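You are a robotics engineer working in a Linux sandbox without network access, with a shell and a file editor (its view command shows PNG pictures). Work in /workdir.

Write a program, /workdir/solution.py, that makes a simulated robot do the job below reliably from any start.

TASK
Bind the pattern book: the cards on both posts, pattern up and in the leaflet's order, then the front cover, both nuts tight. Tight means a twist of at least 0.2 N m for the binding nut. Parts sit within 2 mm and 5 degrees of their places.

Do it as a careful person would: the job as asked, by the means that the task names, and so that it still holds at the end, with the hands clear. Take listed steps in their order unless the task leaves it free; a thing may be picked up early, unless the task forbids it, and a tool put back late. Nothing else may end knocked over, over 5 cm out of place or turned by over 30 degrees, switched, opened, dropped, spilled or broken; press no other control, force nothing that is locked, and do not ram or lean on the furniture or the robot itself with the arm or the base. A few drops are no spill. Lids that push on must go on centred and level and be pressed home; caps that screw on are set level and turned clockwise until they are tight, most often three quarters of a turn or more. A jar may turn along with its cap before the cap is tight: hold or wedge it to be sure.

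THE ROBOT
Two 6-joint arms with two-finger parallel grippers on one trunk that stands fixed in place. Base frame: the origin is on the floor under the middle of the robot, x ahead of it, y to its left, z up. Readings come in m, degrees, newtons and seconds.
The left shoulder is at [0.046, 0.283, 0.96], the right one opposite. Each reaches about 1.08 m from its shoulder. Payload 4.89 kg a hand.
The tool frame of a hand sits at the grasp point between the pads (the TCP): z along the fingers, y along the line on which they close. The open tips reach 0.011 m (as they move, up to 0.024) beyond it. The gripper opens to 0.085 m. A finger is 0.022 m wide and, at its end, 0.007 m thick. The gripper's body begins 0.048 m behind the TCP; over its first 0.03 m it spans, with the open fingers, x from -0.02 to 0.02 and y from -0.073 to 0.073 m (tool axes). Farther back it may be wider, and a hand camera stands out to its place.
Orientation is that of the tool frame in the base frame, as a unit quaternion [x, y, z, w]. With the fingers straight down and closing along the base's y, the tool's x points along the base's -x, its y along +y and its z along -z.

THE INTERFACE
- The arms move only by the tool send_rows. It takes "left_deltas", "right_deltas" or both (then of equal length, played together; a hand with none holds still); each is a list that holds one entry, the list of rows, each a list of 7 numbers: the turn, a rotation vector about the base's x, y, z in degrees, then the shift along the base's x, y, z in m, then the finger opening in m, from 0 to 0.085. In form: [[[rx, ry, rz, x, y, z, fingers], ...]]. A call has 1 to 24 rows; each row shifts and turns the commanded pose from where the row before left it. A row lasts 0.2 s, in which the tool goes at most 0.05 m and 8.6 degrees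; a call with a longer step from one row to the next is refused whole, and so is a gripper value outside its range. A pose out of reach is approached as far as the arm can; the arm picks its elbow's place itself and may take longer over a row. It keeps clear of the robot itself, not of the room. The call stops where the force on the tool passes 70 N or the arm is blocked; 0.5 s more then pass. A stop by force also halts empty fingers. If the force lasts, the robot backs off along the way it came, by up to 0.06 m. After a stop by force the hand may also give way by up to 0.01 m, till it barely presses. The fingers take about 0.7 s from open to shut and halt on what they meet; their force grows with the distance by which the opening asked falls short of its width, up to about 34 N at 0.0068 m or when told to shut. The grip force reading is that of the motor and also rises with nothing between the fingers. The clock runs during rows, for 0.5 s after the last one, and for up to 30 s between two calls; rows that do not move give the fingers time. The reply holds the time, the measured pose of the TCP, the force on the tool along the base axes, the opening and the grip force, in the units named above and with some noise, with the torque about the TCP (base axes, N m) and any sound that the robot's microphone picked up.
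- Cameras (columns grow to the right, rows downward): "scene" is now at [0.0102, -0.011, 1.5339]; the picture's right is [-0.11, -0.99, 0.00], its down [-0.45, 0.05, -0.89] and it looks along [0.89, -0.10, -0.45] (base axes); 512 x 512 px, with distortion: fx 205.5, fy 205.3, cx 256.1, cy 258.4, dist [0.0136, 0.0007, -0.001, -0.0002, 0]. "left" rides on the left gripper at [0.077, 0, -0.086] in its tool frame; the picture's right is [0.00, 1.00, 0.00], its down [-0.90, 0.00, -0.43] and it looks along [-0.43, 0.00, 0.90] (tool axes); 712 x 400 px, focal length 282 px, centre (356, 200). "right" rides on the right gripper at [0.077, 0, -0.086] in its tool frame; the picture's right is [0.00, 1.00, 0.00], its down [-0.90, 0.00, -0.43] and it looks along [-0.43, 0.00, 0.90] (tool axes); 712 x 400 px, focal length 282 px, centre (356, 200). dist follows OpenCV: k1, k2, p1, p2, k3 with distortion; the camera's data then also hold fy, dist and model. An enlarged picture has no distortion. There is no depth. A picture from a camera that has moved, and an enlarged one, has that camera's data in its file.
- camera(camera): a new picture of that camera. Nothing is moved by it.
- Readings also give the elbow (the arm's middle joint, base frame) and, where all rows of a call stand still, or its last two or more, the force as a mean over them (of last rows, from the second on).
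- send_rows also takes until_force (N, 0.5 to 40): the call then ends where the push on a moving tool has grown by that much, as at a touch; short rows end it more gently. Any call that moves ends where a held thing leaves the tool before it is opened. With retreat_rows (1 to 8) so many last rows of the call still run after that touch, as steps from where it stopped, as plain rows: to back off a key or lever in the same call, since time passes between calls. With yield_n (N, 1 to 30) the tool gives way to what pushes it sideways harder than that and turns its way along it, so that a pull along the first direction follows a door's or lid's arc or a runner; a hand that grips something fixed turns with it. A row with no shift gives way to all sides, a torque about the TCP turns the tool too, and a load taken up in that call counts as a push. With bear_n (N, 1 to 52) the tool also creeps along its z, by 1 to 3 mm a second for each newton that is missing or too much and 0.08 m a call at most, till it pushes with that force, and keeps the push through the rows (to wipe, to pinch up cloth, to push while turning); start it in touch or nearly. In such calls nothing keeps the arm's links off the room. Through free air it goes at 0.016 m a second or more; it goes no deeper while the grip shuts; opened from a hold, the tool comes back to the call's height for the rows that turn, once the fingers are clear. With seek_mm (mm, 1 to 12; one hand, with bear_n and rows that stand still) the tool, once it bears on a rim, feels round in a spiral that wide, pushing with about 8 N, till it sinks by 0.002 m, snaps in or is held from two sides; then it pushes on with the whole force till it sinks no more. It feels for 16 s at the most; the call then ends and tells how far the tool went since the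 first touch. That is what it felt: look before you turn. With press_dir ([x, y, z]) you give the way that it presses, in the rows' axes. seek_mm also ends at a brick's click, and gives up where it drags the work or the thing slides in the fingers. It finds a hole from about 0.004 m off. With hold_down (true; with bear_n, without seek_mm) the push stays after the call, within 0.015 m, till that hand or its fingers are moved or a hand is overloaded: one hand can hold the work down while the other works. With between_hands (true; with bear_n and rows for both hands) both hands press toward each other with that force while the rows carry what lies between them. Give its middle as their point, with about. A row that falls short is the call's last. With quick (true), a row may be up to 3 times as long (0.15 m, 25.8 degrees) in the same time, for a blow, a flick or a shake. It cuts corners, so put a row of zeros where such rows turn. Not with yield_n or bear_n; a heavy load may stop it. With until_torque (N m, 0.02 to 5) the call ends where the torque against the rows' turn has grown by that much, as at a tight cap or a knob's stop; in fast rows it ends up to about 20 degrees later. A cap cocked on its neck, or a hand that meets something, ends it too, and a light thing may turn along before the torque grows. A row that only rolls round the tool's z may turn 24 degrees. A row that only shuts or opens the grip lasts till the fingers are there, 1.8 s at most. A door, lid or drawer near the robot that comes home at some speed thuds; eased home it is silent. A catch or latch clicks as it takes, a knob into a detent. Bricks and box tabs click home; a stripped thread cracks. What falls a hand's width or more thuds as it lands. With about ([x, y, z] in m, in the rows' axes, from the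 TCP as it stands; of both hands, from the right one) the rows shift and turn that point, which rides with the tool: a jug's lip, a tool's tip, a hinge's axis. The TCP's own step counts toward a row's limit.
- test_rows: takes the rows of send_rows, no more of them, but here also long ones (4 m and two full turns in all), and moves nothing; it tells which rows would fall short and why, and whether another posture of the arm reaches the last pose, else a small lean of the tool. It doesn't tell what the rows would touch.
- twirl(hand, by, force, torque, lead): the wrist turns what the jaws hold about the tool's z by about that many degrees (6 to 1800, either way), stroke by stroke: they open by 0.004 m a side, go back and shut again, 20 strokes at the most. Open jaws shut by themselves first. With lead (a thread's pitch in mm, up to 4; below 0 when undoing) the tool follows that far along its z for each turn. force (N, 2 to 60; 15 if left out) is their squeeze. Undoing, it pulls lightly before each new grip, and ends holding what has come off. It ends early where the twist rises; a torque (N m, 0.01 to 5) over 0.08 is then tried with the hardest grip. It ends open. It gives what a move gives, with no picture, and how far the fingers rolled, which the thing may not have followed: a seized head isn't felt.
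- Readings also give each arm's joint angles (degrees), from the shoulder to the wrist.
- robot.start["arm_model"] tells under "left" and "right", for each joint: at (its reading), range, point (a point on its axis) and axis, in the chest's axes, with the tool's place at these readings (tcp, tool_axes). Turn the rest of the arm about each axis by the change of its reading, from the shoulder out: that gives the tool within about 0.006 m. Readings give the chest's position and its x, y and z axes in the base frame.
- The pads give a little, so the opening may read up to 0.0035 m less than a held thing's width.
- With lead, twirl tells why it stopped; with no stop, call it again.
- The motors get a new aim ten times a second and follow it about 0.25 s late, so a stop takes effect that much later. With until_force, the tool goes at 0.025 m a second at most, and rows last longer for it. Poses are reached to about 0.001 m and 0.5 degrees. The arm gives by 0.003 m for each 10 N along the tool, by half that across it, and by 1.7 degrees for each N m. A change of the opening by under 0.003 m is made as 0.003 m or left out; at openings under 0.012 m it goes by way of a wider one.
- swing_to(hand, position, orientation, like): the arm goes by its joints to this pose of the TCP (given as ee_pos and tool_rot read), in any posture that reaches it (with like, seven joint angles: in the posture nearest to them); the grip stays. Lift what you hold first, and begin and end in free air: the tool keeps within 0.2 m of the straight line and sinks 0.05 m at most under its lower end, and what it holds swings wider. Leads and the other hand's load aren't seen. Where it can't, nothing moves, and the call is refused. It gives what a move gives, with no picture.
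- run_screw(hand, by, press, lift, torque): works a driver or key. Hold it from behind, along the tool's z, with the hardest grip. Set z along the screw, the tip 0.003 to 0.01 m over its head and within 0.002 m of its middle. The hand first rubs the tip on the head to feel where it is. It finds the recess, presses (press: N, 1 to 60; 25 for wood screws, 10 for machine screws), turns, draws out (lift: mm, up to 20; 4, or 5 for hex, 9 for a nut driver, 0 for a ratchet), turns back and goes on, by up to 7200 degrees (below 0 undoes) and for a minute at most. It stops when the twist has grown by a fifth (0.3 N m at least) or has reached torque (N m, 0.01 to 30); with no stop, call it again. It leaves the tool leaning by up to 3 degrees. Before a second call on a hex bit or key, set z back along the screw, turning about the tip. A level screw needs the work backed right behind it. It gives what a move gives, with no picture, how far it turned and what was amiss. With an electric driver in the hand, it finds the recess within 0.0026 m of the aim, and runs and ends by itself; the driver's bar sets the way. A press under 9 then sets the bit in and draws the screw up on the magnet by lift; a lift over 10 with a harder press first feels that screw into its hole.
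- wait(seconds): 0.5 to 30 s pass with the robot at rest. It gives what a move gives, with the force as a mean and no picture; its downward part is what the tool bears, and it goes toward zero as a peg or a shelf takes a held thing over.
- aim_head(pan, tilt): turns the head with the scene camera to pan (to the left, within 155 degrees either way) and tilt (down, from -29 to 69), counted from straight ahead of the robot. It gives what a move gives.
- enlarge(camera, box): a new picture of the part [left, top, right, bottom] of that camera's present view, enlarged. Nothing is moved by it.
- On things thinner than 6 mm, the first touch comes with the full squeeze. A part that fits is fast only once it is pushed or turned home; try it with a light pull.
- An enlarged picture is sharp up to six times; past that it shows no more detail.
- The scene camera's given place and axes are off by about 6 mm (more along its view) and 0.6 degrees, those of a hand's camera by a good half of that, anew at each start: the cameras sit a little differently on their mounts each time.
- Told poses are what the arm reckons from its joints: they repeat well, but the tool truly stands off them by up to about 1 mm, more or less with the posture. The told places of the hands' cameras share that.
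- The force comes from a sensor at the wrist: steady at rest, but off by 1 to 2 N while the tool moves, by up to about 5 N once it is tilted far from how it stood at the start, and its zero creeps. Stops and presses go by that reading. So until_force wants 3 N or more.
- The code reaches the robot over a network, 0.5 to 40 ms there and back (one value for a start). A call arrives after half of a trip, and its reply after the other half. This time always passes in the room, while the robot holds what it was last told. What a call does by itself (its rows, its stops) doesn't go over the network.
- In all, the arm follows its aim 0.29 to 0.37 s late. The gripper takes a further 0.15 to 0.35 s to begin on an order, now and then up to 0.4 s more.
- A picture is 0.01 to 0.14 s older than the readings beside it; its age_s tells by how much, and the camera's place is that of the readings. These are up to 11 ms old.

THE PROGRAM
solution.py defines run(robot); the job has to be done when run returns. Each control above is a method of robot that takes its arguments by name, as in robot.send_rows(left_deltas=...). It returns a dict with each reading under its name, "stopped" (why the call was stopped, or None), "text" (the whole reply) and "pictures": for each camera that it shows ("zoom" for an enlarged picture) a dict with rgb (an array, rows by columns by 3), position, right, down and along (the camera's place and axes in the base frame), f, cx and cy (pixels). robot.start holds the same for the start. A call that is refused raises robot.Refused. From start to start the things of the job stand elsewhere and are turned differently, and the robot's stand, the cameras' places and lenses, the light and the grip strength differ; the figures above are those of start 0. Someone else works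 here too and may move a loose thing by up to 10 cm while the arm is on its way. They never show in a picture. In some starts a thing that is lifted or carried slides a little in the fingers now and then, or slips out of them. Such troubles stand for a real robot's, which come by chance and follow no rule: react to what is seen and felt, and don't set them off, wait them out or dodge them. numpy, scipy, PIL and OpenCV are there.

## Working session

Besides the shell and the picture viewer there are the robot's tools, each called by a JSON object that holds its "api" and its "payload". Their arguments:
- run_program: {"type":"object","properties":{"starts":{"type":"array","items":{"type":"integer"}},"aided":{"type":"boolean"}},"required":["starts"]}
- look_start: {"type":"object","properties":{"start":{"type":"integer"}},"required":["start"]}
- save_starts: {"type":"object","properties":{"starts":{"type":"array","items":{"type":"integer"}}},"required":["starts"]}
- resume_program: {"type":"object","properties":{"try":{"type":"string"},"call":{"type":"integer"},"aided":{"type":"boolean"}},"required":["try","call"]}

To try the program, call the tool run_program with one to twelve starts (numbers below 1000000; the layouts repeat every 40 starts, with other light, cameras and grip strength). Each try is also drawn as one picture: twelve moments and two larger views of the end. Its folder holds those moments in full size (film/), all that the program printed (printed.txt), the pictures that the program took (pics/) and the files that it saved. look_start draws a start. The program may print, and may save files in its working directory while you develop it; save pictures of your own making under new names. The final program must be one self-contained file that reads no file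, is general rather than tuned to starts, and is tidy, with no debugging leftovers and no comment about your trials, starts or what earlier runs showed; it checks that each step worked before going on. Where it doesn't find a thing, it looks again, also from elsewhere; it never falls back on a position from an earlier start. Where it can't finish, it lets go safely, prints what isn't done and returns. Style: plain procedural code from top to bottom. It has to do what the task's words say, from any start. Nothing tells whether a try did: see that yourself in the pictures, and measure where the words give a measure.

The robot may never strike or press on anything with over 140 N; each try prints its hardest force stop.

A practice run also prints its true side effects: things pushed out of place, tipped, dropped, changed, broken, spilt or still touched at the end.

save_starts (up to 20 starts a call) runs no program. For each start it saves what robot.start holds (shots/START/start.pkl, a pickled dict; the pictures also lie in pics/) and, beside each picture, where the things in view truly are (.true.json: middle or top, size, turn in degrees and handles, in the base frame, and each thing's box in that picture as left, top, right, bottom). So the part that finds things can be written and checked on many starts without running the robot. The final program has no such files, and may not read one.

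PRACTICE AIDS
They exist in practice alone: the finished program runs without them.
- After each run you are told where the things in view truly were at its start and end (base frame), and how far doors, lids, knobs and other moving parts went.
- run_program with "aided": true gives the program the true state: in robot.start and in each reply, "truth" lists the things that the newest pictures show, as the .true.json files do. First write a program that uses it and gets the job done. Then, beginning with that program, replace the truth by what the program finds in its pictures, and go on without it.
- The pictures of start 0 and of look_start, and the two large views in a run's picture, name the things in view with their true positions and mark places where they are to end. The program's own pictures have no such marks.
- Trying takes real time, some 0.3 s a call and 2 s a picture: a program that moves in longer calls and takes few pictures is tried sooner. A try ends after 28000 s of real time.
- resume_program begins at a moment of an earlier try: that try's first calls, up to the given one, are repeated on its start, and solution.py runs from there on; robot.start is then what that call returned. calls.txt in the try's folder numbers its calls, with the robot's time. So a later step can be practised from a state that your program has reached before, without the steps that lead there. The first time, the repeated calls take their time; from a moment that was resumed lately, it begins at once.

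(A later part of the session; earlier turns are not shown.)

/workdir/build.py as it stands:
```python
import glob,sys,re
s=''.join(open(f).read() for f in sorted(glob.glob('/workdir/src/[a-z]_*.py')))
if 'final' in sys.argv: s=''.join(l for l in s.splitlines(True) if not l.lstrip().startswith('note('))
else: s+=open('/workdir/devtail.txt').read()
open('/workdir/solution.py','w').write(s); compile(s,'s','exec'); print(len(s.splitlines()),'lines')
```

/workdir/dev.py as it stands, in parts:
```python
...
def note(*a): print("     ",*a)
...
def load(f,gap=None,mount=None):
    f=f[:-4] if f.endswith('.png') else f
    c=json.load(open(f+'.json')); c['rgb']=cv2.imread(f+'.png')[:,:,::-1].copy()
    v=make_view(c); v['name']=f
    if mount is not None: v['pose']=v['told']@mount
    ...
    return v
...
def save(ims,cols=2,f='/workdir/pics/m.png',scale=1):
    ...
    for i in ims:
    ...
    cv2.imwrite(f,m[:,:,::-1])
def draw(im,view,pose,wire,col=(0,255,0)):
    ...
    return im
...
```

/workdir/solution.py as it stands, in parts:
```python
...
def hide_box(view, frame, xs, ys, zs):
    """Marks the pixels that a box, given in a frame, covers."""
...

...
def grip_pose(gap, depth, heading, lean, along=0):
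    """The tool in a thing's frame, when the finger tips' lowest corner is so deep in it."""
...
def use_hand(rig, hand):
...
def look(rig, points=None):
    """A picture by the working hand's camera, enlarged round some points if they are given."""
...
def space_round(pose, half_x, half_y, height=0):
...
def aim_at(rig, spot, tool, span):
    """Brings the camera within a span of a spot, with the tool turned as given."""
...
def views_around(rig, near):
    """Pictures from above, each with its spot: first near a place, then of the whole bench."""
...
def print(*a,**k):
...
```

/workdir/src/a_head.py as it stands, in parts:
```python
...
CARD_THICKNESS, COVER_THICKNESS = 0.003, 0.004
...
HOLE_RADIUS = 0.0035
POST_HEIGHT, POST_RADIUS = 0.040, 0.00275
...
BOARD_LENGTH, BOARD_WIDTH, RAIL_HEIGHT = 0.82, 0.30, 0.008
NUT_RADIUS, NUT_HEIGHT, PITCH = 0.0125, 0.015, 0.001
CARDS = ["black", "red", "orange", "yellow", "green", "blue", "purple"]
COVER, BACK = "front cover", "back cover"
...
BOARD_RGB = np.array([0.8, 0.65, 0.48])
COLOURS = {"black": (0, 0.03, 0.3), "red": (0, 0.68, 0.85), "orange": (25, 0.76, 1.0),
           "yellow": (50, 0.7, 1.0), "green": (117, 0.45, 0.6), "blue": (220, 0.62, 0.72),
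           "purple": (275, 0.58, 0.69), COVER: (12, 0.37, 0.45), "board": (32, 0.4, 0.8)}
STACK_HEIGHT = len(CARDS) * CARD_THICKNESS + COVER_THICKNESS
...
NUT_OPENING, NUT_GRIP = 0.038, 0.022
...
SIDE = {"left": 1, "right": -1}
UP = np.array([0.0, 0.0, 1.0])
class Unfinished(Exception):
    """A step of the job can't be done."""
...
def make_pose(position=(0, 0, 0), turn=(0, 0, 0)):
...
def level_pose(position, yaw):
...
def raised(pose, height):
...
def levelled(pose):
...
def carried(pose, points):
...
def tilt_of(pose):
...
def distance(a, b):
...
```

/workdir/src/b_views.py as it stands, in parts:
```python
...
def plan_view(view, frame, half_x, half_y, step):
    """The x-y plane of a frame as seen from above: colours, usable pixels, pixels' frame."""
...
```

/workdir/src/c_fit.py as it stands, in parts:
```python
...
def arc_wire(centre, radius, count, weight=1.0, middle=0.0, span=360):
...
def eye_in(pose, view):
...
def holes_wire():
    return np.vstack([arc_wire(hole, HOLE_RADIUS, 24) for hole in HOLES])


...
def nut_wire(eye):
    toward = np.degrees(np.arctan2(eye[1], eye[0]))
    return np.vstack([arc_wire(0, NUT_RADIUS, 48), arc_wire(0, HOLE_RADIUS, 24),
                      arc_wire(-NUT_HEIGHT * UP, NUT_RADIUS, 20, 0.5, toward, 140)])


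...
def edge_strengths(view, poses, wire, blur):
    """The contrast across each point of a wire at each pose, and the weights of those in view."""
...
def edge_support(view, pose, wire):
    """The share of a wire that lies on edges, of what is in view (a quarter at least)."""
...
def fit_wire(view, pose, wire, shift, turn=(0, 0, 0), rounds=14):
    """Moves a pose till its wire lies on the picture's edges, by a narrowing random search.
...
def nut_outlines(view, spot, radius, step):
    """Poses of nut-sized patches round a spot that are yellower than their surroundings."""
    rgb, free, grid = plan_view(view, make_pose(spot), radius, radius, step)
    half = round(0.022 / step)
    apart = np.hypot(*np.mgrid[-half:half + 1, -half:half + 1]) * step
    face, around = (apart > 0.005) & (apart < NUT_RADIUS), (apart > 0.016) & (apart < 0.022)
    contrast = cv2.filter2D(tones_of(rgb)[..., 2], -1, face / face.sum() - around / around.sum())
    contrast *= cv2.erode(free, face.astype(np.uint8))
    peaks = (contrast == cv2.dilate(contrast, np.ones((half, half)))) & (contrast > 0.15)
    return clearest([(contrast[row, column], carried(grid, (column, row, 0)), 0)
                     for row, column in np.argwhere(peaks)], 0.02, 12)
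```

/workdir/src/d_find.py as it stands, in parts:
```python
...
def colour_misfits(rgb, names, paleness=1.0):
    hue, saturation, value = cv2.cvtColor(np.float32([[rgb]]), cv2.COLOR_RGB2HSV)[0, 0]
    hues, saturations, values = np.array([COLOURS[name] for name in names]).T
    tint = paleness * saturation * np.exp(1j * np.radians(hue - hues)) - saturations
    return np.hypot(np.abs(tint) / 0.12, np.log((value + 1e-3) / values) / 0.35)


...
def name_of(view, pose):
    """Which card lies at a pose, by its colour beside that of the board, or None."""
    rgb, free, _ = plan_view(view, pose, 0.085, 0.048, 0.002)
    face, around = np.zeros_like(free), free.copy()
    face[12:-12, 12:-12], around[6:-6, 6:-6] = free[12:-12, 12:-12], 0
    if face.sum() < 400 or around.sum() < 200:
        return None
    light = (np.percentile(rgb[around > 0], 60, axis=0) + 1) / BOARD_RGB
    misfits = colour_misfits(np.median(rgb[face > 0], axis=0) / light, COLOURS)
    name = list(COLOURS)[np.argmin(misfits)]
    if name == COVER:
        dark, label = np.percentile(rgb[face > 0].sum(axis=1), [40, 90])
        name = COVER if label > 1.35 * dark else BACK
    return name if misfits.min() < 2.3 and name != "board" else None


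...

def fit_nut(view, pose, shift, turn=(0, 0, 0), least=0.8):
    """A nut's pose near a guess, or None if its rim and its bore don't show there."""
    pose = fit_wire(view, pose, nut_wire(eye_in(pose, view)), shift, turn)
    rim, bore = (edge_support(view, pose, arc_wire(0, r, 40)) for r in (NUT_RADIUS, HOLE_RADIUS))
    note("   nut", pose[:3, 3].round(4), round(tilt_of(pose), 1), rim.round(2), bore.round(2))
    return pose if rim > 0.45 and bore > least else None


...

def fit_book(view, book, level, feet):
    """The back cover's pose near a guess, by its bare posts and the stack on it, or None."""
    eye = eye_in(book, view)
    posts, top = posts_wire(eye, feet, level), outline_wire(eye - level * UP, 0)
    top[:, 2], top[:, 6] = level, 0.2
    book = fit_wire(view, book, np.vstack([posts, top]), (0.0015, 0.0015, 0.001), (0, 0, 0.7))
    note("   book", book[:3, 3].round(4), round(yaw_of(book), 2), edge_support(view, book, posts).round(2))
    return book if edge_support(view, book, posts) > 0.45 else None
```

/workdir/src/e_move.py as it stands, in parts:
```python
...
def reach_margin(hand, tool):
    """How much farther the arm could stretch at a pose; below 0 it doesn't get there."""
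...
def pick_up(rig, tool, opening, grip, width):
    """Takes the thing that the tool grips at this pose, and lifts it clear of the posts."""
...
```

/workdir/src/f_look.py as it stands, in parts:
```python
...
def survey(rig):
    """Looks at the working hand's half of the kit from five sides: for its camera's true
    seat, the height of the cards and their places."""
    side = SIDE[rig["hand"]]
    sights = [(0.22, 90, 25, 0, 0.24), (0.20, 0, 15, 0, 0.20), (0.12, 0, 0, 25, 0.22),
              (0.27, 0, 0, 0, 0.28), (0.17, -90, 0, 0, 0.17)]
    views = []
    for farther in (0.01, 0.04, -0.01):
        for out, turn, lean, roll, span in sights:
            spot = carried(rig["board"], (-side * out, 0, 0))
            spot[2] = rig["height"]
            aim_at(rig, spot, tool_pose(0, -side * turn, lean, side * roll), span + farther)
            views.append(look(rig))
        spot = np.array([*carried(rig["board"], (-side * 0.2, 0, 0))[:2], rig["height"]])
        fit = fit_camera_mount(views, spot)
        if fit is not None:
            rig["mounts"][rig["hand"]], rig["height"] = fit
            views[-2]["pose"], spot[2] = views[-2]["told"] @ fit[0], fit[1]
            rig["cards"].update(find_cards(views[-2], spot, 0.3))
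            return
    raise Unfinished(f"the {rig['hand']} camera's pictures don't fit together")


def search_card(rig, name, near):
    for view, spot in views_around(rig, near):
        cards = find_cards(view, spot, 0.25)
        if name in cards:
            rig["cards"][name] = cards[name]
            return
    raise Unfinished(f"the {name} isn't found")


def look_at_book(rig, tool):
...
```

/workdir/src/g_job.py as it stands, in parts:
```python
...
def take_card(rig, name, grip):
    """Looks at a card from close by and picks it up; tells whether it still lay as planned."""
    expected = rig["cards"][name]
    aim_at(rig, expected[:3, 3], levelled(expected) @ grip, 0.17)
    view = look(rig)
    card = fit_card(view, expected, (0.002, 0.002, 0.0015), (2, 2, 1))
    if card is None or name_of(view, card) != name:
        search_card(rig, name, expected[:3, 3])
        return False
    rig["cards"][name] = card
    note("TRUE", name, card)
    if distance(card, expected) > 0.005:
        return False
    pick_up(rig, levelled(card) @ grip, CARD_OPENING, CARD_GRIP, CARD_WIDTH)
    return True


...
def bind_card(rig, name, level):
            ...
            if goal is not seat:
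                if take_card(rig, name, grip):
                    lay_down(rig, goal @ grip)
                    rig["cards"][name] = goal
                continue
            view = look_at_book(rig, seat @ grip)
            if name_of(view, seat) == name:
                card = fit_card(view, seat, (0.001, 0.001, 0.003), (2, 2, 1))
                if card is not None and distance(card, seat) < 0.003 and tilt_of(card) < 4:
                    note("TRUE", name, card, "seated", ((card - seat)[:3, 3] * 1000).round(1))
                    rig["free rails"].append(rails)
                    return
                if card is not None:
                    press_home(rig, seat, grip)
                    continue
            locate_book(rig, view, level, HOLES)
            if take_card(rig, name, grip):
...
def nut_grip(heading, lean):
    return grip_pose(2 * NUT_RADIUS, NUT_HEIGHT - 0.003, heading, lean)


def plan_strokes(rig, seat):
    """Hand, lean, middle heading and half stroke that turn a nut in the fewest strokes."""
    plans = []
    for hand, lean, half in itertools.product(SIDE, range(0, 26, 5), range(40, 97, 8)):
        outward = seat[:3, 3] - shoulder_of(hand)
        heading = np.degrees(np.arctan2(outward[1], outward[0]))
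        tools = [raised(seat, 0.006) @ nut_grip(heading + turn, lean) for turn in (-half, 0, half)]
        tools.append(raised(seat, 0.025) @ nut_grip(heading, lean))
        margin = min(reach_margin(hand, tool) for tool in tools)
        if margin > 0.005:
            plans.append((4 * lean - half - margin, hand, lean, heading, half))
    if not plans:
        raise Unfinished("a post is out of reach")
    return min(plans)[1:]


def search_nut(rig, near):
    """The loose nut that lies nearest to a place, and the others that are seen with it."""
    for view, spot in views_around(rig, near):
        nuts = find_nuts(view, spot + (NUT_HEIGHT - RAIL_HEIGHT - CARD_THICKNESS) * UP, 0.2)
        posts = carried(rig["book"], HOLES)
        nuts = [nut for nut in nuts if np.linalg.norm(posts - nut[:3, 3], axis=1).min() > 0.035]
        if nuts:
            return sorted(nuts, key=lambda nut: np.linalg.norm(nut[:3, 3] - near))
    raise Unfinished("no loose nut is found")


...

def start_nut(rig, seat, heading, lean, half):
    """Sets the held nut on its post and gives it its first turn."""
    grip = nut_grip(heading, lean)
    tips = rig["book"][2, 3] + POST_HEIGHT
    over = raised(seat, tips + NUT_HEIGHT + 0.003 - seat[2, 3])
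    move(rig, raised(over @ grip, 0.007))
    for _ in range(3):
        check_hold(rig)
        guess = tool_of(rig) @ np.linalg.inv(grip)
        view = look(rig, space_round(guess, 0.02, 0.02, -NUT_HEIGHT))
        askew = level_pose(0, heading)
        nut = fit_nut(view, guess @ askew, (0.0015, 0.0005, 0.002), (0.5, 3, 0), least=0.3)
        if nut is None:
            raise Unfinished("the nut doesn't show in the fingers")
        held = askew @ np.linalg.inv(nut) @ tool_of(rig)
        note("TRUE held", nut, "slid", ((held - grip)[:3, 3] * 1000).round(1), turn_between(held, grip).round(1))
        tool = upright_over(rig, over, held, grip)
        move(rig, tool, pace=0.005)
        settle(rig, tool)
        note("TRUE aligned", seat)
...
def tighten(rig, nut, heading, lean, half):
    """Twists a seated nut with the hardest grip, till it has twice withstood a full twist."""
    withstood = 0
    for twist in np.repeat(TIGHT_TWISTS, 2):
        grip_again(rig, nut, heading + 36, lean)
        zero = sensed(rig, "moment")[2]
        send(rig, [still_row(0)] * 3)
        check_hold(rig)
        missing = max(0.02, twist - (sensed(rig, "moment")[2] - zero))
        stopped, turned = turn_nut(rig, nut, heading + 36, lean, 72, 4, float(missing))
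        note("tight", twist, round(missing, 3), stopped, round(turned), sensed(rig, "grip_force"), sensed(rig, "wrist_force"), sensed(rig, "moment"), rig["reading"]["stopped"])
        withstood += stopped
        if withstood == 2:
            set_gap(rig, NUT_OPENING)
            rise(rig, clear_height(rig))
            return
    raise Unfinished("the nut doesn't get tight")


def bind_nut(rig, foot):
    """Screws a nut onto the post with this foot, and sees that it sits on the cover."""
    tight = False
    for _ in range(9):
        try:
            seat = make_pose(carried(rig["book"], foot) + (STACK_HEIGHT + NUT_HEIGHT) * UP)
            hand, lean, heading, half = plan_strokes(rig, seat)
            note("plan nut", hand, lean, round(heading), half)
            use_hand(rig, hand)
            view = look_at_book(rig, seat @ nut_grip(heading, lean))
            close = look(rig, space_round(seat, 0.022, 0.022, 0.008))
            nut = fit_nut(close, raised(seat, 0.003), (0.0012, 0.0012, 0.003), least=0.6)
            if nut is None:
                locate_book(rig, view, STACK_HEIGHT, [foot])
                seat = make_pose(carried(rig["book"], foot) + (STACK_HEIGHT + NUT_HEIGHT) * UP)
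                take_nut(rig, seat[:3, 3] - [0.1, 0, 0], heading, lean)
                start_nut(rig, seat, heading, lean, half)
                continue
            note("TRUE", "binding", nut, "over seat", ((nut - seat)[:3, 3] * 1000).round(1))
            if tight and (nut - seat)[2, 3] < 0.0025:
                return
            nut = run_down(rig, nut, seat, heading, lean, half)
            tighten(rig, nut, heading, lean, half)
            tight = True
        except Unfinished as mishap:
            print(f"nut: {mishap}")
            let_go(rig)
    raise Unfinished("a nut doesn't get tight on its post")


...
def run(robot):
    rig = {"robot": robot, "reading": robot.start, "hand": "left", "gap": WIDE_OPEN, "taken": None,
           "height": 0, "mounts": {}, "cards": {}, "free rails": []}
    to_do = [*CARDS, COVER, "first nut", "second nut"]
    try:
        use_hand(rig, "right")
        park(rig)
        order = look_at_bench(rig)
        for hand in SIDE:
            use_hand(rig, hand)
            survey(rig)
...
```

```bash
cd /workdir && grep -v '   card' runs/012_start41/log.txt | cut -c1-190 | head -30; tail -8 runs/012_start41/log.txt; ls runs/012_start41/pics/*.png | tail -18 | xargs -n1 basename | tr '\n' ' '
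```

```text
   4    4.8 leaflet 1.45 [4.8, 5.0]
  15   19.9 mount [-4.1  -1.58 -1.51 -0.32  0.18 -0.49 -4.01] 1074 1251 0.43
  26   42.0 mount [ 2.78 -2.03 -5.43  0.1   0.06  0.03 -0.05] 917 1053 0.35
  26   42.0 plan black left seat [0.    0.    0.011] 0
  29   52.6    book [0.8005 0.0799 0.7656] -89.88 0.86
  31   55.0 TRUE black black  err [-0.4 -0.2  1.9] yaw 0.2 tilt 1.3/0
  31   55.0 plan black left seat [0.    0.    0.011] 0
  33   57.2    book [0.8006 0.08   0.7651] -89.91 0.85
  35   59.4 TRUE black black  err [-0.5  0.   2.1] yaw 0.3 tilt 1.8/0
  39   65.9 gripped 0.056 17.5 [-0.2, -0.4, 1.2]
  42   68.9 TRUE held black  err [ 0.3  0.1 -0.2] yaw -0.3 tilt 0.5/0 slid [-0.4  0.1  1.7] [-0.5 -0.2 -0.4]
  45   72.6 TRUE aligned black  [0.801, 0.08, 0.81] -90.0 1 back [([0.801, 0.08, 0.783], -90.0)]
  46   75.8 lowered False 0.0377 [0.0, -0.8, 0.9]
  48   78.5 plan black left seat [0.    0.    0.011] 0
  50   80.2 TRUE black black  err [-0.3  0.5  2.3] yaw 0.1 tilt 1.0/0 seated [0.  0.5 1.8]
  50   80.2 plan purple left seat [0.    0.    0.011] 0
  52   81.6    book [0.8008 0.0799 0.7653] -89.81 0.85
  56   87.9 plan purple left seat [0.    0.    0.011] 0
  58   92.5    book [0.8011 0.0806 0.7655] -89.79 0.82
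  62   98.8 plan purple left seat [0.    0.    0.011] 0
  64  103.6    book [0.8007 0.0805 0.7657] -89.86 0.77
  68  109.9 plan purple left seat [0.    0.    0.011] 0
  70  114.5    book [0.8009 0.0805 0.7653] -89.92 0.78
  74  120.9 plan purple left seat [0.    0.    0.011] 0
  76  125.6    book [0.8008 0.0803 0.7655] -89.79 0.84
  80  132.0 plan purple left seat [0.    0.    0.011] 0
  82  136.8    book [0.8008 0.0801 0.7653] -89.84 0.85
  86  143.0 plan purple left seat [0.    0.    0.011] 0
  88  147.7    book [0.801  0.0801 0.765 ] -89.68 0.82
  92  154.0 plan purple left seat [0.    0.    0.011] 0
 118  203.0    book [0.8007 0.08   0.7654] -89.65 0.84
 120  205.8    card [0.831  0.4052 0.7645] -90.1 0.8 0.99 0.92
 122  209.3    card [0.8314 0.2442 0.7631] -90.0 1.3 0.98 0.77
 122  209.3    card [0.8315 0.2441 0.7632] 90.0 1.4 0.98 0.14
 122  209.3    card [0.8311 0.4049 0.7646] -90.1 0.9 0.99 0.91
 122  209.3    card [0.8312 0.405  0.7646] 89.7 1.1 0.98 0.29
 122  209.3 PRINT Giving up: the purple doesn't get onto the posts. Not done: red, orange, yellow, green, blue, purple, front cover, first nut, second nut.
 124  213.6 PRINT time 213.6
109_zoom.png 111_left.png 113_left.png 116_zoom.png 118_left.png 120_left.png 123_zoom.png 125_left.png 127_left.png 130_zoom.png 132_left.png 134_left.png 137_zoom.png 139_left.png 141_left.png 144_zoom.png 146_left.png 148_left.png 
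```

```bash
cd /workdir && cat >> dev.py <<'E'
def mounts_of(run):
    M=[[float(x) for x in re.search(r'mount \[(.*?)\]',l)[1].split()] for l in open(run+'/log.txt') if ' mount ' in l]
    return {h:make_pose(np.array(m[:3])/1000,m[3:6]) for h,m in zip(SIDE,M)}
E
cat > t6.py <<'E'
from dev import *
R='runs/012_start41'; M=mounts_of(R); fs=sorted(glob.glob(R+'/pics/*.png')); print([os.path.basename(f) for f in fs[13:24]])
v=load(R+'/pics/146_left',0.085,M['left']); p=level_pose([0.831,0.405,0.764],-90)
rgb, free, _ = plan_view(v, p, 0.085, 0.048, 0.002)
face, around = np.zeros_like(free), free.copy()
face[12:-12, 12:-12], around[6:-6, 6:-6] = free[12:-12, 12:-12], 0
light = (np.percentile(rgb[around > 0], 60, axis=0) + 1) / BOARD_RGB
print(face.sum(),around.sum(),light,cv2.cvtColor(np.float32([[np.median(rgb[face>0],axis=0)/light]]),cv2.COLOR_RGB2HSV),colour_misfits(np.median(rgb[face > 0], axis=0) / light, COLOURS))
ims=[v['rgb']]+[load(f)['rgb'] for f in (fs[14],fs[15],fs[18],fs[19],fs[20])]
save(ims,3,scale=0.75)
E
python3 t6.py
```

```text
['032_right.png', '036_zoom.png', '039_left.png', '041_zoom.png', '043_left.png', '052_zoom.png', '062_zoom.png', '064_zoom.png', '067_left.png', '069_left.png', '072_zoom.png']
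1550 1182 [191.25   196.9231 218.75  ] [[[297.808    0.4235   0.3611]]] [3.4616 5.6435 7.6679 8.3938 7.4205 5.9416 2.7859 4.0519 5.5148]
```

View /workdir/pics/m.png

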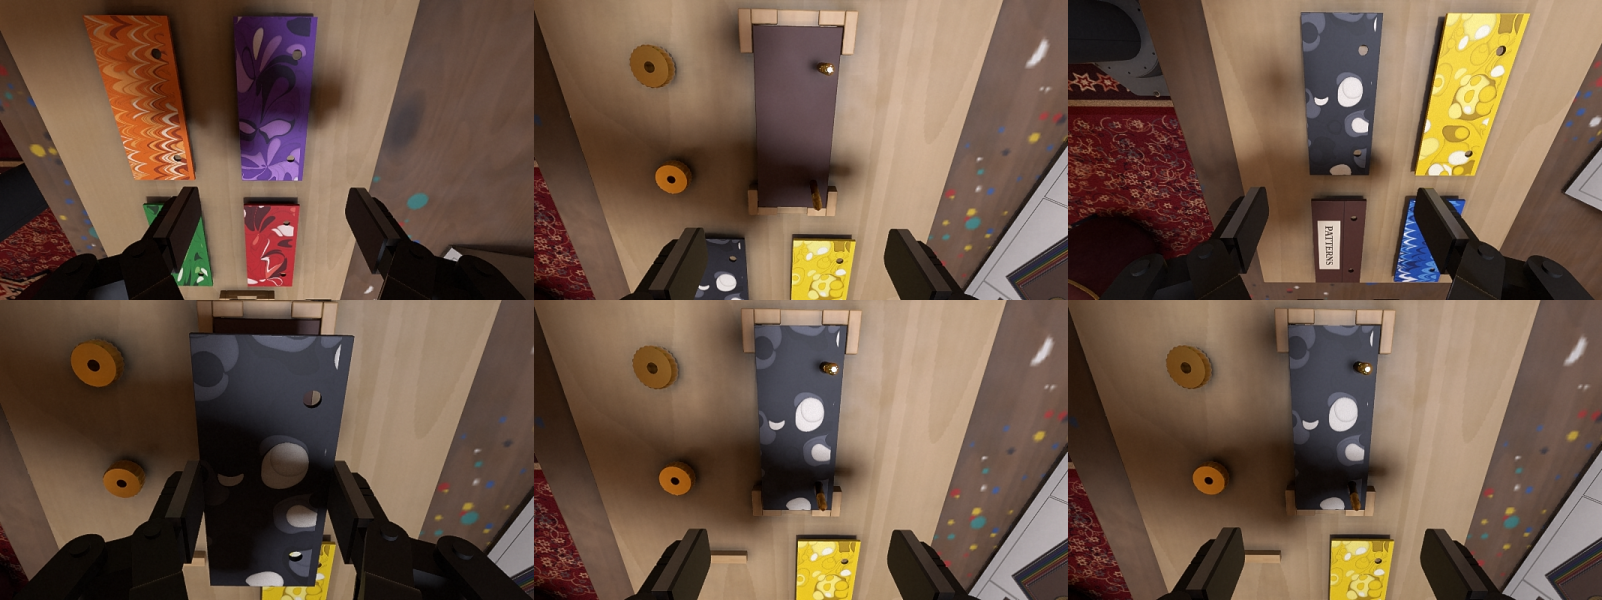

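```bash
cd /workdir && python3 - <<'E'
def sub(f,*pairs):
    s=open(f).read()
    for a,b in zip(pairs[::2],pairs[1::2]):
        assert s.count(a)==1,(f,a,s.count(a)); s=s.replace(a,b)
    open(f,'w').write(s)
open('ed.py','w').write('''def sub(f,*pairs):
    f='/workdir/src/'+f; s=open(f).read()
    for a,b in zip(pairs[::2],pairs[1::2]):
        assert s.count(a)==1,(f,a,s.count(a)); s=s.replace(a,b)
    open(f,'w').write(s)
''')
sub('src/d_find.py',"/ values) / 0.35)","/ values) / 0.55)",
 "    if name == COVER:\n","    note('   name', name, list(COLOURS)[np.argsort(misfits)[1]], np.sort(misfits)[:2].round(1))\n    if name == COVER:\n",
 "misfits.min() < 2.3","misfits.min() < 3")
sub('src/c_fit.py',"arc_wire(hole, HOLE_RADIUS, 24) for","arc_wire(hole, HOLE_RADIUS, 24, 2.0) for")
sub('src/g_job.py','''    if card is None or name_of(view, card) != name:
''','''    if card is None or name_of(view, card) not in (name, None):
''','''    rig["cards"][name] = card
    note("TRUE", name, card)
    if distance(card, expected) > 0.005:
        return False
    pick_up(rig, levelled(card) @ grip,''','''    note("TRUE", name, card, "height", round(rig["height"], 4))
    if abs(card[2, 3] - rig["height"]) < 0.003:
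        card[2, 3] = rig["height"]
    rig["cards"][name] = card
    if reach_margin(rig["hand"], raised(levelled(card) @ grip, 0.06)) < 0.002:
        return False
    pick_up(rig, levelled(card) @ grip,''',
"distance(card, seat) < 0.003 and","distance(card, seat) < 0.004 and",
"tells whether it still lay as planned","tells whether the plan still suited it")
sub('src/f_look.py','''            rig["mounts"][rig["hand"]], rig["height"] = fit
''','''            rig["mounts"][rig["hand"]], rig["height"] = fit
            note("height", round(fit[1], 4))
''')
E
python3 build.py
```

```text
1199 lines
```

{"api": "run_program", "payload": {"starts": [41], "aided": true}}

```text
start 41: the program ran to its end; ended at 559 s after 376 calls; force stops 0; side effects: none; picture: runs/013_start41/film.png
truly, at the start (base frame, m): black pattern card middle [0.731, -0.085, 0.762], turned -90.0 degrees; purple pattern card middle [0.831, 0.405, 0.762], turned -90.0 degrees; blue pattern card middle [0.831, -0.245, 0.762], turned -90.0 degrees; green pattern card middle [0.731, 0.245, 0.762], turned -90.0 degrees; yellow pattern card middle [0.831, -0.085, 0.762], turned -90.0 degrees; orange pattern card middle [0.731, 0.405, 0.762], turned -90.0 degrees; red pattern card middle [0.831, 0.245, 0.762], turned -90.0 degrees; front cover middle [0.731, -0.245, 0.763], turned -90.0 degrees; binding nut middle [0.706, 0.12, 0.76], turned -90.0 degrees; binding nut middle [0.706, 0.04, 0.76], turned -90.0 degrees; kit board middle [0.781, 0.08, 0.752], turned -90.0 degrees; back cover middle [0.801, 0.08, 0.783], turned -90.0 degrees
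truly, at the end (base frame, m): black pattern card middle [0.801, 0.081, 0.766], turned -90.0 degrees; purple pattern card middle [0.801, 0.081, 0.769], turned -89.0 degrees; blue pattern card middle [0.802, 0.081, 0.772], turned -89.0 degrees; green pattern card middle [0.802, 0.081, 0.775], turned -89.0 degrees; yellow pattern card middle [0.802, 0.081, 0.778], turned -90.0 degrees; orange pattern card middle [0.802, 0.081, 0.781], turned -90.0 degrees; red pattern card middle [0.802, 0.081, 0.784], turned -90.0 degrees; front cover middle [0.802, 0.08, 0.788], turned -90.0 degrees; binding nut middle [0.706, 0.12, 0.76], turned -90.0 degrees; binding nut middle [0.817, 0.123, 0.797], turned 144.0 degrees
nut: the nut isn't where it was seen
nut: the nut isn't where it was seen
nut: the nut isn't where it was seen
nut: the nut isn't where it was seen
nut: the nut isn't where it was seen
nut: the nut isn't where it was seen
nut: the nut isn't where it was seen
nut: the nut isn't where it was seen
nut: the nut isn't where it was seen
nut: the nut isn't where it was seen
Giving up: a nut doesn't get tight on its post. Not done: second nut.
time 558.8
```

```bash
cd /workdir; grep -v '   card\|   name\|plan\|gripped' runs/013_start41/log.txt | cut -c1-170 | awk '!/stroke False/ || (n++%4==0)' | head -120
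```

```text
   4    4.8 leaflet 1.07 [4.9, 4.9]
  15   19.9 mount [-4.3  -1.23 -1.71 -0.24  0.19 -0.46 -3.65] 1171 1387 0.37
  15   19.9 height 0.7641
  26   41.5 mount [ 2.56 -2.21 -5.73  0.02  0.09  0.11  0.2 ] 936 1114 0.39
  26   41.5 height 0.7643
  29   51.6    book [0.8003 0.0803 0.7658] -90.06 0.83
  31   53.9 TRUE black black  err [-0.8  0.3  2.4] yaw 0.2 tilt 1.5/0 height 0.7643
  38   63.6 TRUE held black  err [-0.6  0.5  0.6] yaw 0.3 tilt 1.1/0 slid [-0.6 -0.  -0.5] [-1.1  0.4  0.4]
  40   66.3 TRUE aligned black  [0.801, 0.081, 0.811] -90.0 1 back [([0.801, 0.08, 0.783], -90.0)]
  41   69.3 lowered False 0.0341 [-0.3, -0.2, -0.3]
  45   73.3 TRUE black black  err [-0.5  0.5  2.5] yaw 0.5 tilt 2.2/0 seated [0.2 0.2 1.3]
  47   74.7    book [0.8006 0.0803 0.7659] -90.06 0.83
  49   77.5 TRUE purple purple err [-0.1  0.2  1. ] yaw -0.1 tilt 0.6/0 height 0.7643
  56   87.6 TRUE held purple err [-0.1  0.   0.8] yaw -0.5 tilt 0.8/0 slid [ 0.5  0.1 -0.3] [-0.8 -0.1 -0.2]
  58   90.3 TRUE aligned purple [0.801, 0.08, 0.811] -90.0 1 back [([0.801, 0.08, 0.783], -90.0)]
  59   93.1 lowered False 0.0329 [-0.2, 0.4, 0.5]
  63   97.7 TRUE purple purple err [-0.2  0.4  1.4] yaw 0.3 tilt 0.4/0 seated [0.2 0.1 0.1]
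  66  105.0    book [0.8018 0.0801 0.7648] -90.0 0.89
  68  107.8 TRUE blue blue p err [0.7 0.  0.5] yaw -0.1 tilt 0.6/0 height 0.7643
  75  118.5 TRUE held blue p err [1.  0.4 0.6] yaw -0.1 tilt 1.1/1 slid [ 0.2 -1.2  0.8] [-0.6 -0.3  0. ]
  77  121.2 TRUE aligned blue p [0.801, 0.08, 0.811] -90.0 0 back [([0.801, 0.08, 0.783], -90.0)]
  78  124.0 lowered False 0.0308 [-1.2, 0.0, 0.1]
  82  128.4 TRUE blue blue p err [0.8 0.1 0.6] yaw -0.3 tilt 0.3/0 seated [-0.   0.   0.3]
  85  135.9    book [0.8006 0.0799 0.7656] -90.05 0.85
  87  138.1 TRUE green green  err [-0.4  0.3  1.1] yaw 0.3 tilt 1.0/0 height 0.7643
  95  148.8 TRUE held green  err [0.1 0.3 0.2] yaw -0.2 tilt 0.3/0 slid [-0.8  0.3 -0.4] [-0.2  0.  -0.1]
 100  154.5 TRUE aligned green  [0.801, 0.08, 0.81] -90.0 0 back [([0.801, 0.08, 0.783], -90.0)]
 101  157.0 lowered False 0.027 [-0.4, 0.0, 0.3]
 105  160.7 TRUE green green  err [-0.1  0.3  1. ] yaw 0.1 tilt 0.5/0 seated [ 0.3  0.4 -0.1]
 108  168.4    book [0.8017 0.0799 0.7647] -90.09 0.82
 110  170.3 TRUE yellow yellow err [0.7 0.  0.9] yaw -0.1 tilt 0.5/0 height 0.7643
 117  179.6 TRUE held yellow err [ 0.7 -0.4  0.7] yaw -0.0 tilt 0.6/1 slid [-0.4 -1.2  0.4] [-0.5  0.2  0.1]
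 120  183.4 TRUE aligned yellow [0.801, 0.081, 0.81] -90.0 0 back [([0.801, 0.08, 0.783], -90.0)]
 121  185.8 lowered False 0.0244 [-1.1, 0.5, 0.3]
 125  189.7 TRUE yellow yellow err [ 1.  -0.3  0.5] yaw -0.1 tilt 0.3/0 seated [0.2 0.8 0.4]
 128  197.1    book [0.8007 0.0802 0.7654] -90.09 0.71
 130  199.9 TRUE orange orange err [-0.2  0.2  1.4] yaw 0.1 tilt 0.1/0 height 0.7643
 137  210.0 TRUE held orange err [-0.1  0.1  0.6] yaw -0.0 tilt 0.8/0 slid [ 0.2 -0.1 -0.2] [-0.6  0.1 -0. ]
 139  212.6 TRUE aligned orange [0.801, 0.081, 0.809] -90.0 1 back [([0.801, 0.08, 0.783], -90.0)]
 140  214.6 lowered False 0.0191 [-0.3, 0.5, 1.0]
 144  218.4 TRUE orange orange err [-0.2 -0.5  0.9] yaw -0.4 tilt 0.4/0 seated [ 0.1  0.3 -0. ]
 146  219.8    book [0.8009 0.0797 0.7647] -89.91 0.69
 148  221.8 TRUE red red pa err [-0.2  0.1  0.8] yaw 0.1 tilt 0.6/0 height 0.7643
 155  231.9 TRUE held red pa err [ 0.1 -0.1  0.7] yaw 0.4 tilt 0.6/1 slid [0.2 0.1 0.8] [-0.4  0.1  0.2]
 159  236.6 TRUE aligned red pa [0.801, 0.079, 0.81] -90.0 0 back [([0.801, 0.08, 0.783], -90.0)]
 160  238.6 lowered False 0.0185 [-0.6, -0.2, -0.1]
 164  242.8 TRUE red red pa err [-0.3  0.4  1. ] yaw 0.1 tilt 0.1/0 seated [-0.2  0.7  0.8]
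 167  250.2    book [0.8018 0.0797 0.7654] -89.84 0.72
 169  253.1 TRUE front cover front  err [ 0.3 -0.5 -0. ] yaw -0.1 tilt 1.4/0 height 0.7643
 176  263.8 TRUE held front  err [ 1.4 -0.2  0.5] yaw 0.5 tilt 0.3/0 slid [ 1.1 -1.2 -1.3] [-0.4  0.1  0.1]
 178  266.4 TRUE aligned front  [0.8, 0.079, 0.811] -90.0 0 back [([0.801, 0.08, 0.783], -90.0)]
 179  268.0 lowered False 0.0137 [-0.5, 0.0, -0.3]
 183  271.6 TRUE front cover front  err [ 0.2 -0.4  0.2] yaw 0.3 tilt 0.5/0 seated [-0.6 -0.1 -1.2]
 187  279.0    nut [0.8165 0.1223 0.8002] 0.0 0.06 0.6
 187  279.0    book [0.8002 0.0799 0.7656] -89.87 0.78
 189  281.2    nut [0.7056 0.0393 0.7666] 0.0 1.0 1.0
 189  281.2    nut [0.7725 0.1411 0.7678] 0.0 0.58 0.74
 189  281.2    nut [0.7732 0.0191 0.7677] 0.0 0.51 0.73
 189  281.2    nut [0.7777 0.1079 0.7686] 0.0 0.42 0.47
 189  281.2    nut [0.7777 0.0918 0.7685] 0.0 0.44 0.48
 189  281.2    nut [0.6186 0.1279 0.7684] 0.0 0.24 0.1
 189  281.2    nut [0.832  0.0299 0.7685] 0.0 0.39 0.67
 189  281.2    nut [0.7777 0.0482 0.7688] 0.0 0.42 0.49
 189  281.2    nut [0.8344 0.114  0.7673] 0.0 0.5 0.15
 189  281.2    nut [0.6431 0.2434 0.7679] 0.0 0.24 0.06
 191  283.4    nut [0.7072 0.0397 0.7628] 0.0 0.98 0.43
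 191  283.4 PRINT nut: the nut isn't where it was seen
 195  286.0    nut [0.8168 0.1221 0.8005] 0.0 0.05 0.62
 195  286.0    book [0.8003 0.0799 0.766 ] -89.88 0.86
 197  288.2    nut [0.7059 0.0394 0.7668] 0.0 1.0 1.0
 197  288.2    nut [0.7785 0.0976 0.7688] 0.0 0.41 0.48
 197  288.2    nut [0.7734 0.019  0.7679] 0.0 0.49 0.73
 197  288.2    nut [0.773  0.1417 0.7679] 0.0 0.5 0.72
 197  288.2    nut [0.6193 0.1224 0.7683] 0.0 0.24 0.16
 197  288.2    nut [0.7788 0.0539 0.7688] 0.0 0.39 0.48
 197  288.2    nut [0.8401 0.0276 0.7686] 0.0 0.29 0.73
 197  288.2    nut [0.8336 0.1196 0.7677] 0.0 0.33 0.37
 197  288.2    nut [0.6434 0.2473 0.7681] 0.0 0.23 0.04
 199  290.5    nut [0.707  0.0398 0.763 ] 0.0 0.97 0.52
 199  290.5 TRUE binding bindin err [ 1.  -0.2 -4.5] yaw 90.0 tilt 0.0/0
 207  302.0    nut [0.8183 0.1231 0.829 ] 1.0 0.64 1.0
 207  302.0 TRUE held bindin err [ 2.3 -0.9 -3.5] yaw 69.4 tilt 1.0/1 slid [-1.6 -0.2  1.7] [ 0.6  0.2 -0. ]
 208  303.4 TRUE aligned bindin [0.813, 0.122, 0.82] -91.0 0 back [([0.801, 0.08, 0.783], -90.0)]
 209  306.5 lowered 0.0079 [0.0, -0.2, 0.9]
 211  307.5    nut [0.8152 0.122  0.827 ] 0.9 0.64 1.0
 211  307.5 TRUE held bindin err [ 2.2 -0.  -2.5] yaw 69.3 tilt 0.9/0 slid [-1.3 -0.5  1.1] [ 0.7  0.8 -0. ]
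 212  308.8 TRUE aligned bindin [0.814, 0.122, 0.82] -91.0 1 back [([0.801, 0.08, 0.783], -90.0)]
 213  312.1 lowered 0.01 [1.3, -0.5, 0.5]
 219  320.9    nut [0.819  0.1231 0.8056] 0.0 0.97 0.99
 219  320.9 TRUE binding bindin err [ 2.   1.1 -4.9] yaw -169.0 tilt 0.0/0 over seat [ 2.8  1.2 -0.4]
 225  333.7 stroke False 192 0.806 0.0253 [-2.7, -4.1, 2.0] [-0.1, -0.15, 0.04]
 247  385.1 stroke False 192 0.806 0.026 [-5.7, -4.9, 2.1] [-0.04, 0.07, 0.05]
 272  438.9 stroke False 192 0.806 0.0253 [-1.4, -5.4, 1.2] [-0.21, 0.08, 0.03]
 289  476.0 stroke True 53 0.806 0.0256 [-0.8, -0.7, 0.3] [-0.03, -0.18, -0.06]
 293  483.5 tight 0.3 0.29 True 31 30.9 [-2.3, 0.3, 1.3] [0.06, -0.13, -0.18] stopped in row 9 (left hand): the torque grew by the amount asked; the commanded pose is now
 297  489.1 tight 0.3 0.33 True 7 31.3 [0.4, -1.2, 1.4] [0.14, 0.04, -0.12] stopped in row 3 (left hand): the torque grew by the amount asked; the commanded pose is now t
 302  493.2    nut [0.8183 0.1236 0.8012] 0.0 0.96 1.0
 302  493.2 TRUE binding bindin err [ 1.3  0.6 -3.3] yaw -144.0 tilt 0.0/0 over seat [ 2.1  1.7 -4.8]
 305  494.5    nut [0.8165 0.0389 0.793 ] 0.0 0.16 0.53
 305  494.5    book [0.8011 0.0804 0.7659] -89.57 0.75
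 307  496.6    nut [0.8429 0.1364 0.7704] 0.0 0.96 1.0
 307  496.6    nut [0.7062 0.1204 0.7663] 0.0 1.0 1.0
 307  496.6    nut [0.7741 0.1345 0.7674] 0.0 0.58 0.5
 307  496.6    nut [0.779  0.0961 0.7688] 0.0 0.4 0.48
 307  496.6    nut [0.7809 0.0534 0.7683] 0.0 0.45 0.48
 307  496.6    nut [0.7742 0.0261 0.7678] 0.0 0.62 0.48
 307  496.6    nut [0.6187 0.0122 0.7684] 0.0 0.22 0.07
 307  496.6    nut [0.635  0.2386 0.7682] 0.0 0.14 0.23
 307  496.6    nut [0.8333 0.0467 0.7687] 0.0 0.53 0.14
 309  498.8    nut [0.7072 0.1196 0.7625] 0.0 0.93 0.49
 309  498.8 PRINT nut: the nut isn't where it was seen
 313  501.2    nut [0.8172 0.0382 0.8103] 0.0 0.15 0.21
 313  501.2    book [0.8012 0.0807 0.7653] -89.6 0.77
 315  503.4    nut [0.8424 0.1362 0.7705] 0.0 0.97 1.0
 315  503.4    nut [0.7056 0.1202 0.7671] 0.0 1.0 1.0
 315  503.4    nut [0.7733 0.1414 0.7678] 0.0 0.49 0.69
 315  503.4    nut [0.7787 0.1007 0.7685] 0.0 0.4 0.48
 315  503.4    nut [0.7735 0.042  0.7681] 0.0 0.49 0.47
 315  503.4    nut [0.6347 0.2387 0.7683] 0.0 0.15 0.23
 315  503.4    nut [0.6191 0.0101 0.7684] 0.0 0.23 0.12
```

```bash
cd /workdir && cat > t6.py <<'E'
from dev import *
R='runs/013_start41'; M=mounts_of(R); fs=sorted(glob.glob(R+'/pics/*.png'))
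ims=[]
Z=[f for f in fs if 'zoom' in f and 'f' and json.load(open(f[:-3]+'json'))['f']>700]
print([os.path.basename(f)[:3] for f in Z])
for f,p in ((Z[1],[0.7057,0.0397,0.7683]),(Z[6],[0.8165,0.122,0.811]),(Z[7],[0.8165,0.1225,0.8053])):
    v=load(f,None,M['left']); p=make_pose(p)
    best=None
    for r in np.arange(0.0116,0.0131,0.0001):
        q=fit_wire(v,p,arc_wire(0,r,60),(0.001,0.001,0),rounds=8); e=edge_strengths(v,q[None],arc_wire(0,r,60),1)[0].mean()
        if best is None or e>best[0]: best=(e,r,q)
    q=best[2]; rs=np.arange(0.003,0.004,0.00005)
    print(f[-12:],round(best[1],5),q[:3,3],rs[np.argmax([edge_strengths(v,q[None],arc_wire(0,r,60),1)[0].mean() for r in rs])])
    ims.append(draw(v['rgb'].copy(),v,q,np.vstack([arc_wire(0,best[1],60),arc_wire(-0.015*UP,0.013,60)])))
ims.append(load(Z[4])['rgb'])
save(ims,2)
E
python3 t6.py
```

```text
['221', '225', '229', '233', '242', '246', '255', '346', '349', '353', '357', '361', '365', '369', '373', '378', '382', '386', '390', '394', '398', '402', '406', '411', '415', '419']
225_zoom.png 0.012 [0.7058 0.0401 0.7683] 0.003300000000000001
255_zoom.png 0.012 [0.8166 0.122  0.811 ] 0.003350000000000001
346_zoom.png 0.012 [0.8165 0.1227 0.8053] 0.003300000000000001
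```

View /workdir/pics/m.png

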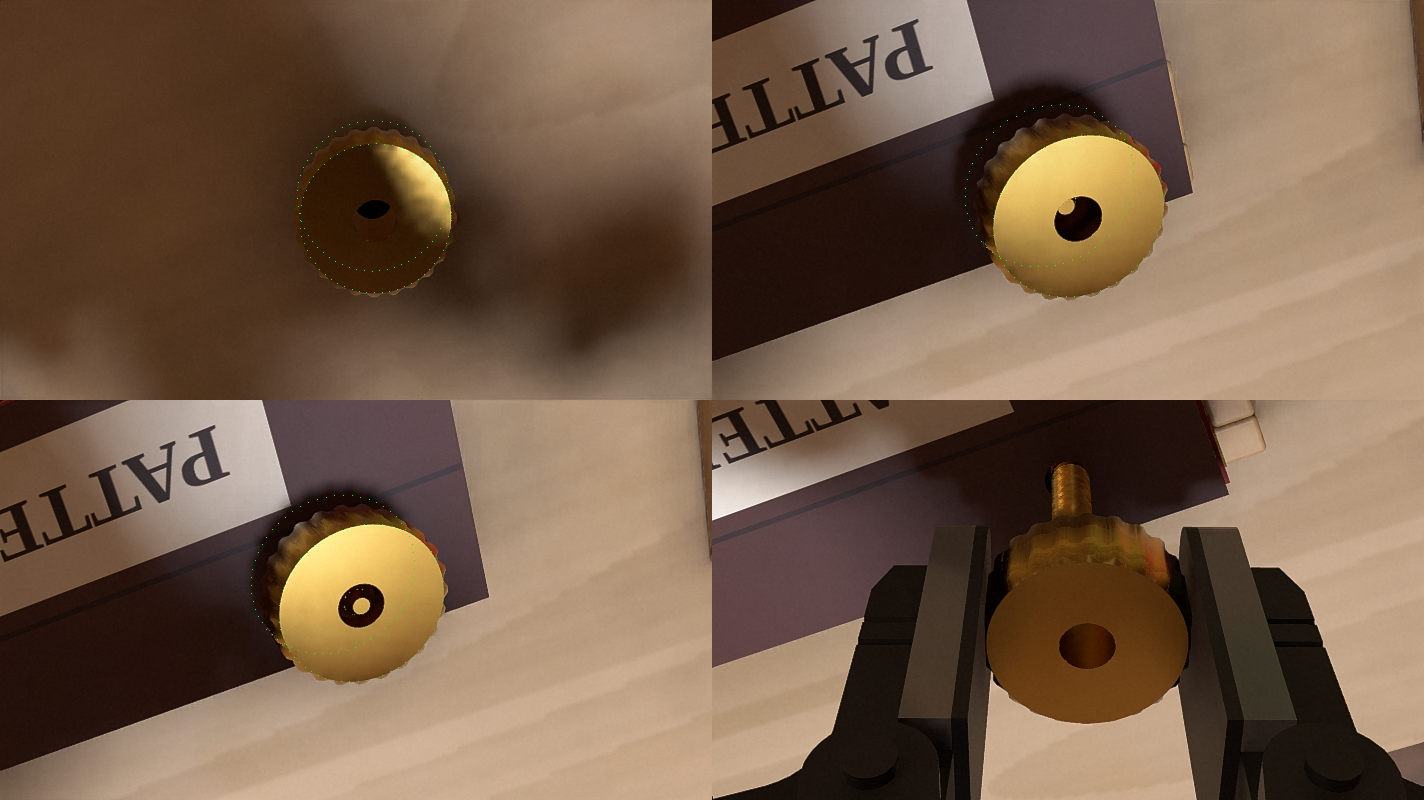

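```bash
cd /workdir && python3 - <<'E'
from ed import sub
sub('a_head.py',"NUT_RADIUS, NUT_HEIGHT, PITCH = 0.0125, 0.015, 0.001","NUT_WIDTH, NUT_HEIGHT, KNURL_HEIGHT = 0.0255, 0.015, 0.010\nNUT_FACE_RADIUS, BORE_RADIUS, PITCH = 0.012, 0.0033, 0.001\nJIG_LENGTH, JIG_WIDTH = 0.155, 0.080")
sub('c_fit.py','''np.vstack([arc_wire(0, NUT_RADIUS, 48), arc_wire(0, HOLE_RADIUS, 24),
                      arc_wire(-NUT_HEIGHT * UP, NUT_RADIUS, 20, 0.5, toward, 140)])''','''np.vstack([arc_wire(0, NUT_FACE_RADIUS, 64), arc_wire(0, BORE_RADIUS, 32),
                      arc_wire(-KNURL_HEIGHT * UP, NUT_WIDTH / 2, 20, 0.3, toward, 140)])''',
"(apart < NUT_RADIUS), (apart > 0.016) & (apart < 0.022)","(apart < 0.012), (apart > 0.016) & (apart < 0.022)")
s=open('src/d_find.py').read(); a=s.index('def fit_nut'); b=s.index('def fit_book')
s=s[:a]+'''def fit_nut(view, pose, shift, turn=(0, 0, 0)):
    """A nut's pose near a guess, or None if its rim and its bore don't show there."""
    pose = fit_wire(view, pose, nut_wire(eye_in(pose, view)), shift, turn, rounds=18)
    rim = edge_support(view, pose, arc_wire(0, NUT_FACE_RADIUS, 40))
    bore = edge_support(view, pose, arc_wire(0, BORE_RADIUS, 40))
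    if rim + bore > 0.9: note("   nut", pose[:3, 3].round(4), round(tilt_of(pose), 1), rim.round(2), bore.round(2))
    return pose if rim > 0.35 and rim + bore > 1.15 else None


def find_nuts(view, spot, radius):
    """The poses of the nuts round a spot, whose tops are about as high as it."""
    fits = [fit_nut(view, pose, (0.003, 0.003, 0.001))
            for pose in nut_outlines(view, spot, radius, 0.0015)]
    return [pose for pose in fits if pose is not None]


'''.replace('    if rim + bore > 0.9: note(','    note(')+s[b:]
open('src/d_find.py','w').write(s)
s=open('src/g_job.py').read(); a=s.index('def search_nut'); b=s.index('def start_nut')
s=s[:a]+'''def search_nuts(rig, near):
    """The loose nuts in the first picture that shows any, on the board or on the book."""
    book = rig["book"]
    for view, spot in views_around(rig, near):
        for foot in rig["bound posts"]:
            hide_box(view, book @ make_pose(foot), (-0.014, 0.014), (-0.014, 0.014),
                     (STACK_HEIGHT, POST_HEIGHT))
        on_book = find_nuts(view, book[:3, 3] + (STACK_HEIGHT + NUT_HEIGHT) * UP, 0.09)
        nuts = [nut for nut in on_book if room_beside_jig(rig, nut[:3, 3]) < -0.01]
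        hide_box(view, book, (-JIG_LENGTH / 2, JIG_LENGTH / 2), (-JIG_WIDTH / 2, JIG_WIDTH / 2),
                 (-0.01, STACK_HEIGHT))
        nuts = find_nuts(view, np.array([*spot[:2], loose_nut_height(rig)]), 0.2) or nuts
        if nuts:
            return sorted(nuts, key=lambda nut: np.linalg.norm(nut[:3, 3] - near))
    raise Unfinished("no loose nut is found")


def room_for_fingers(rig, tool, others):
    """How far the opened fingers stay from the jig and from other nuts."""
    corners = space_round(tool, 0.013, NUT_OPENING / 2 + 0.01)
    apart = [np.linalg.norm((corners - other[:3, 3])[:, :2], axis=1).min() for other in others]
    return min(room_beside_jig(rig, corners), min(apart, default=1) - 0.018)


def take_nut(rig, near, heading, lean):
    """Picks up a loose nut, with the fingers turned to where there is room for them."""
    hand = rig["hand"]
    nut, *others = search_nuts(rig, near)
    use_hand(rig, hand)
    grips = [nut_grip(heading + turn, lean) for turn in sorted(range(-90, 91, 15), key=abs)]
    grips = [grip for grip in grips if reach_margin(hand, raised(nut @ grip, 0.06)) > 0.004]
    if not grips:
        raise Unfinished("the nut lies out of reach")
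    grip = max(grips, key=lambda grip: min(0.005, room_for_fingers(rig, nut @ grip, others)))
    aim_at(rig, nut[:3, 3], nut @ grip, 0.15)
    nut = fit_nut(look(rig, space_round(nut, 0.025, 0.025)), nut, (0.002, 0.002, 0.003))
    if nut is None:
        raise Unfinished("the nut isn't where it was seen")
    note("TRUE", "binding", nut)
    if abs(nut[2, 3] - loose_nut_height(rig)) < 0.003:
        nut[2, 3] = loose_nut_height(rig)
    pick_up(rig, nut @ grip, NUT_OPENING, NUT_GRIP, NUT_WIDTH)


'''+s[b:]
s=s.replace('''def plan_strokes''','''def loose_nut_height(rig):
    return rig["height"] - CARD_THICKNESS - RAIL_HEIGHT + NUT_HEIGHT


def room_beside_jig(rig, points):
    local = np.abs(carried(np.linalg.inv(rig["book"]), points))[..., :2]
    return (local - [JIG_LENGTH / 2, JIG_WIDTH / 2]).max(axis=-1).min()


def plan_strokes''')
open('src/g_job.py','w').write(s)
sub('g_job.py',"grip_pose(2 * NUT_RADIUS,","grip_pose(NUT_WIDTH,",", (0.5, 3, 0), least=0.3)",", (0.5, 3, 0))",", (0.0012, 0.0012, 0.003), least=0.6)",", (0.0012, 0.0012, 0.003))",
'''            if tight and (nut - seat)[2, 3] < 0.0025:
''','''            if tight and (nut - seat)[2, 3] < 0.0025:
                rig["bound posts"].append(foot)
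''','''"free rails": []}''','''"free rails": [], "bound posts": []}''',
''', rig["reading"]["stopped"])
        withstood''',''')
        withstood''')
E
python3 build.py; grep -n "NUT_RADIUS" solution.py; cat > lg.sh <<'E'
#!/bin/bash
# compact log view: lg.sh run [from_time]
awk -v t=${2:-0} '$2>=t' $1/log.txt | grep -v '   card\|   name\|   nut\|gripped' | cut -c1-170 | awk '!/stroke False/ || (n++%5==0)'
E
chmod +x lg.sh; grep -n '' runs/013_start41/calls.txt | sed -n '1,3p' | cut -c1-150
```

```text
1222 lines
1:1 2.1 s send_rows
2:2 3.7 s send_rows
3:3 4.8 s aim_head
```

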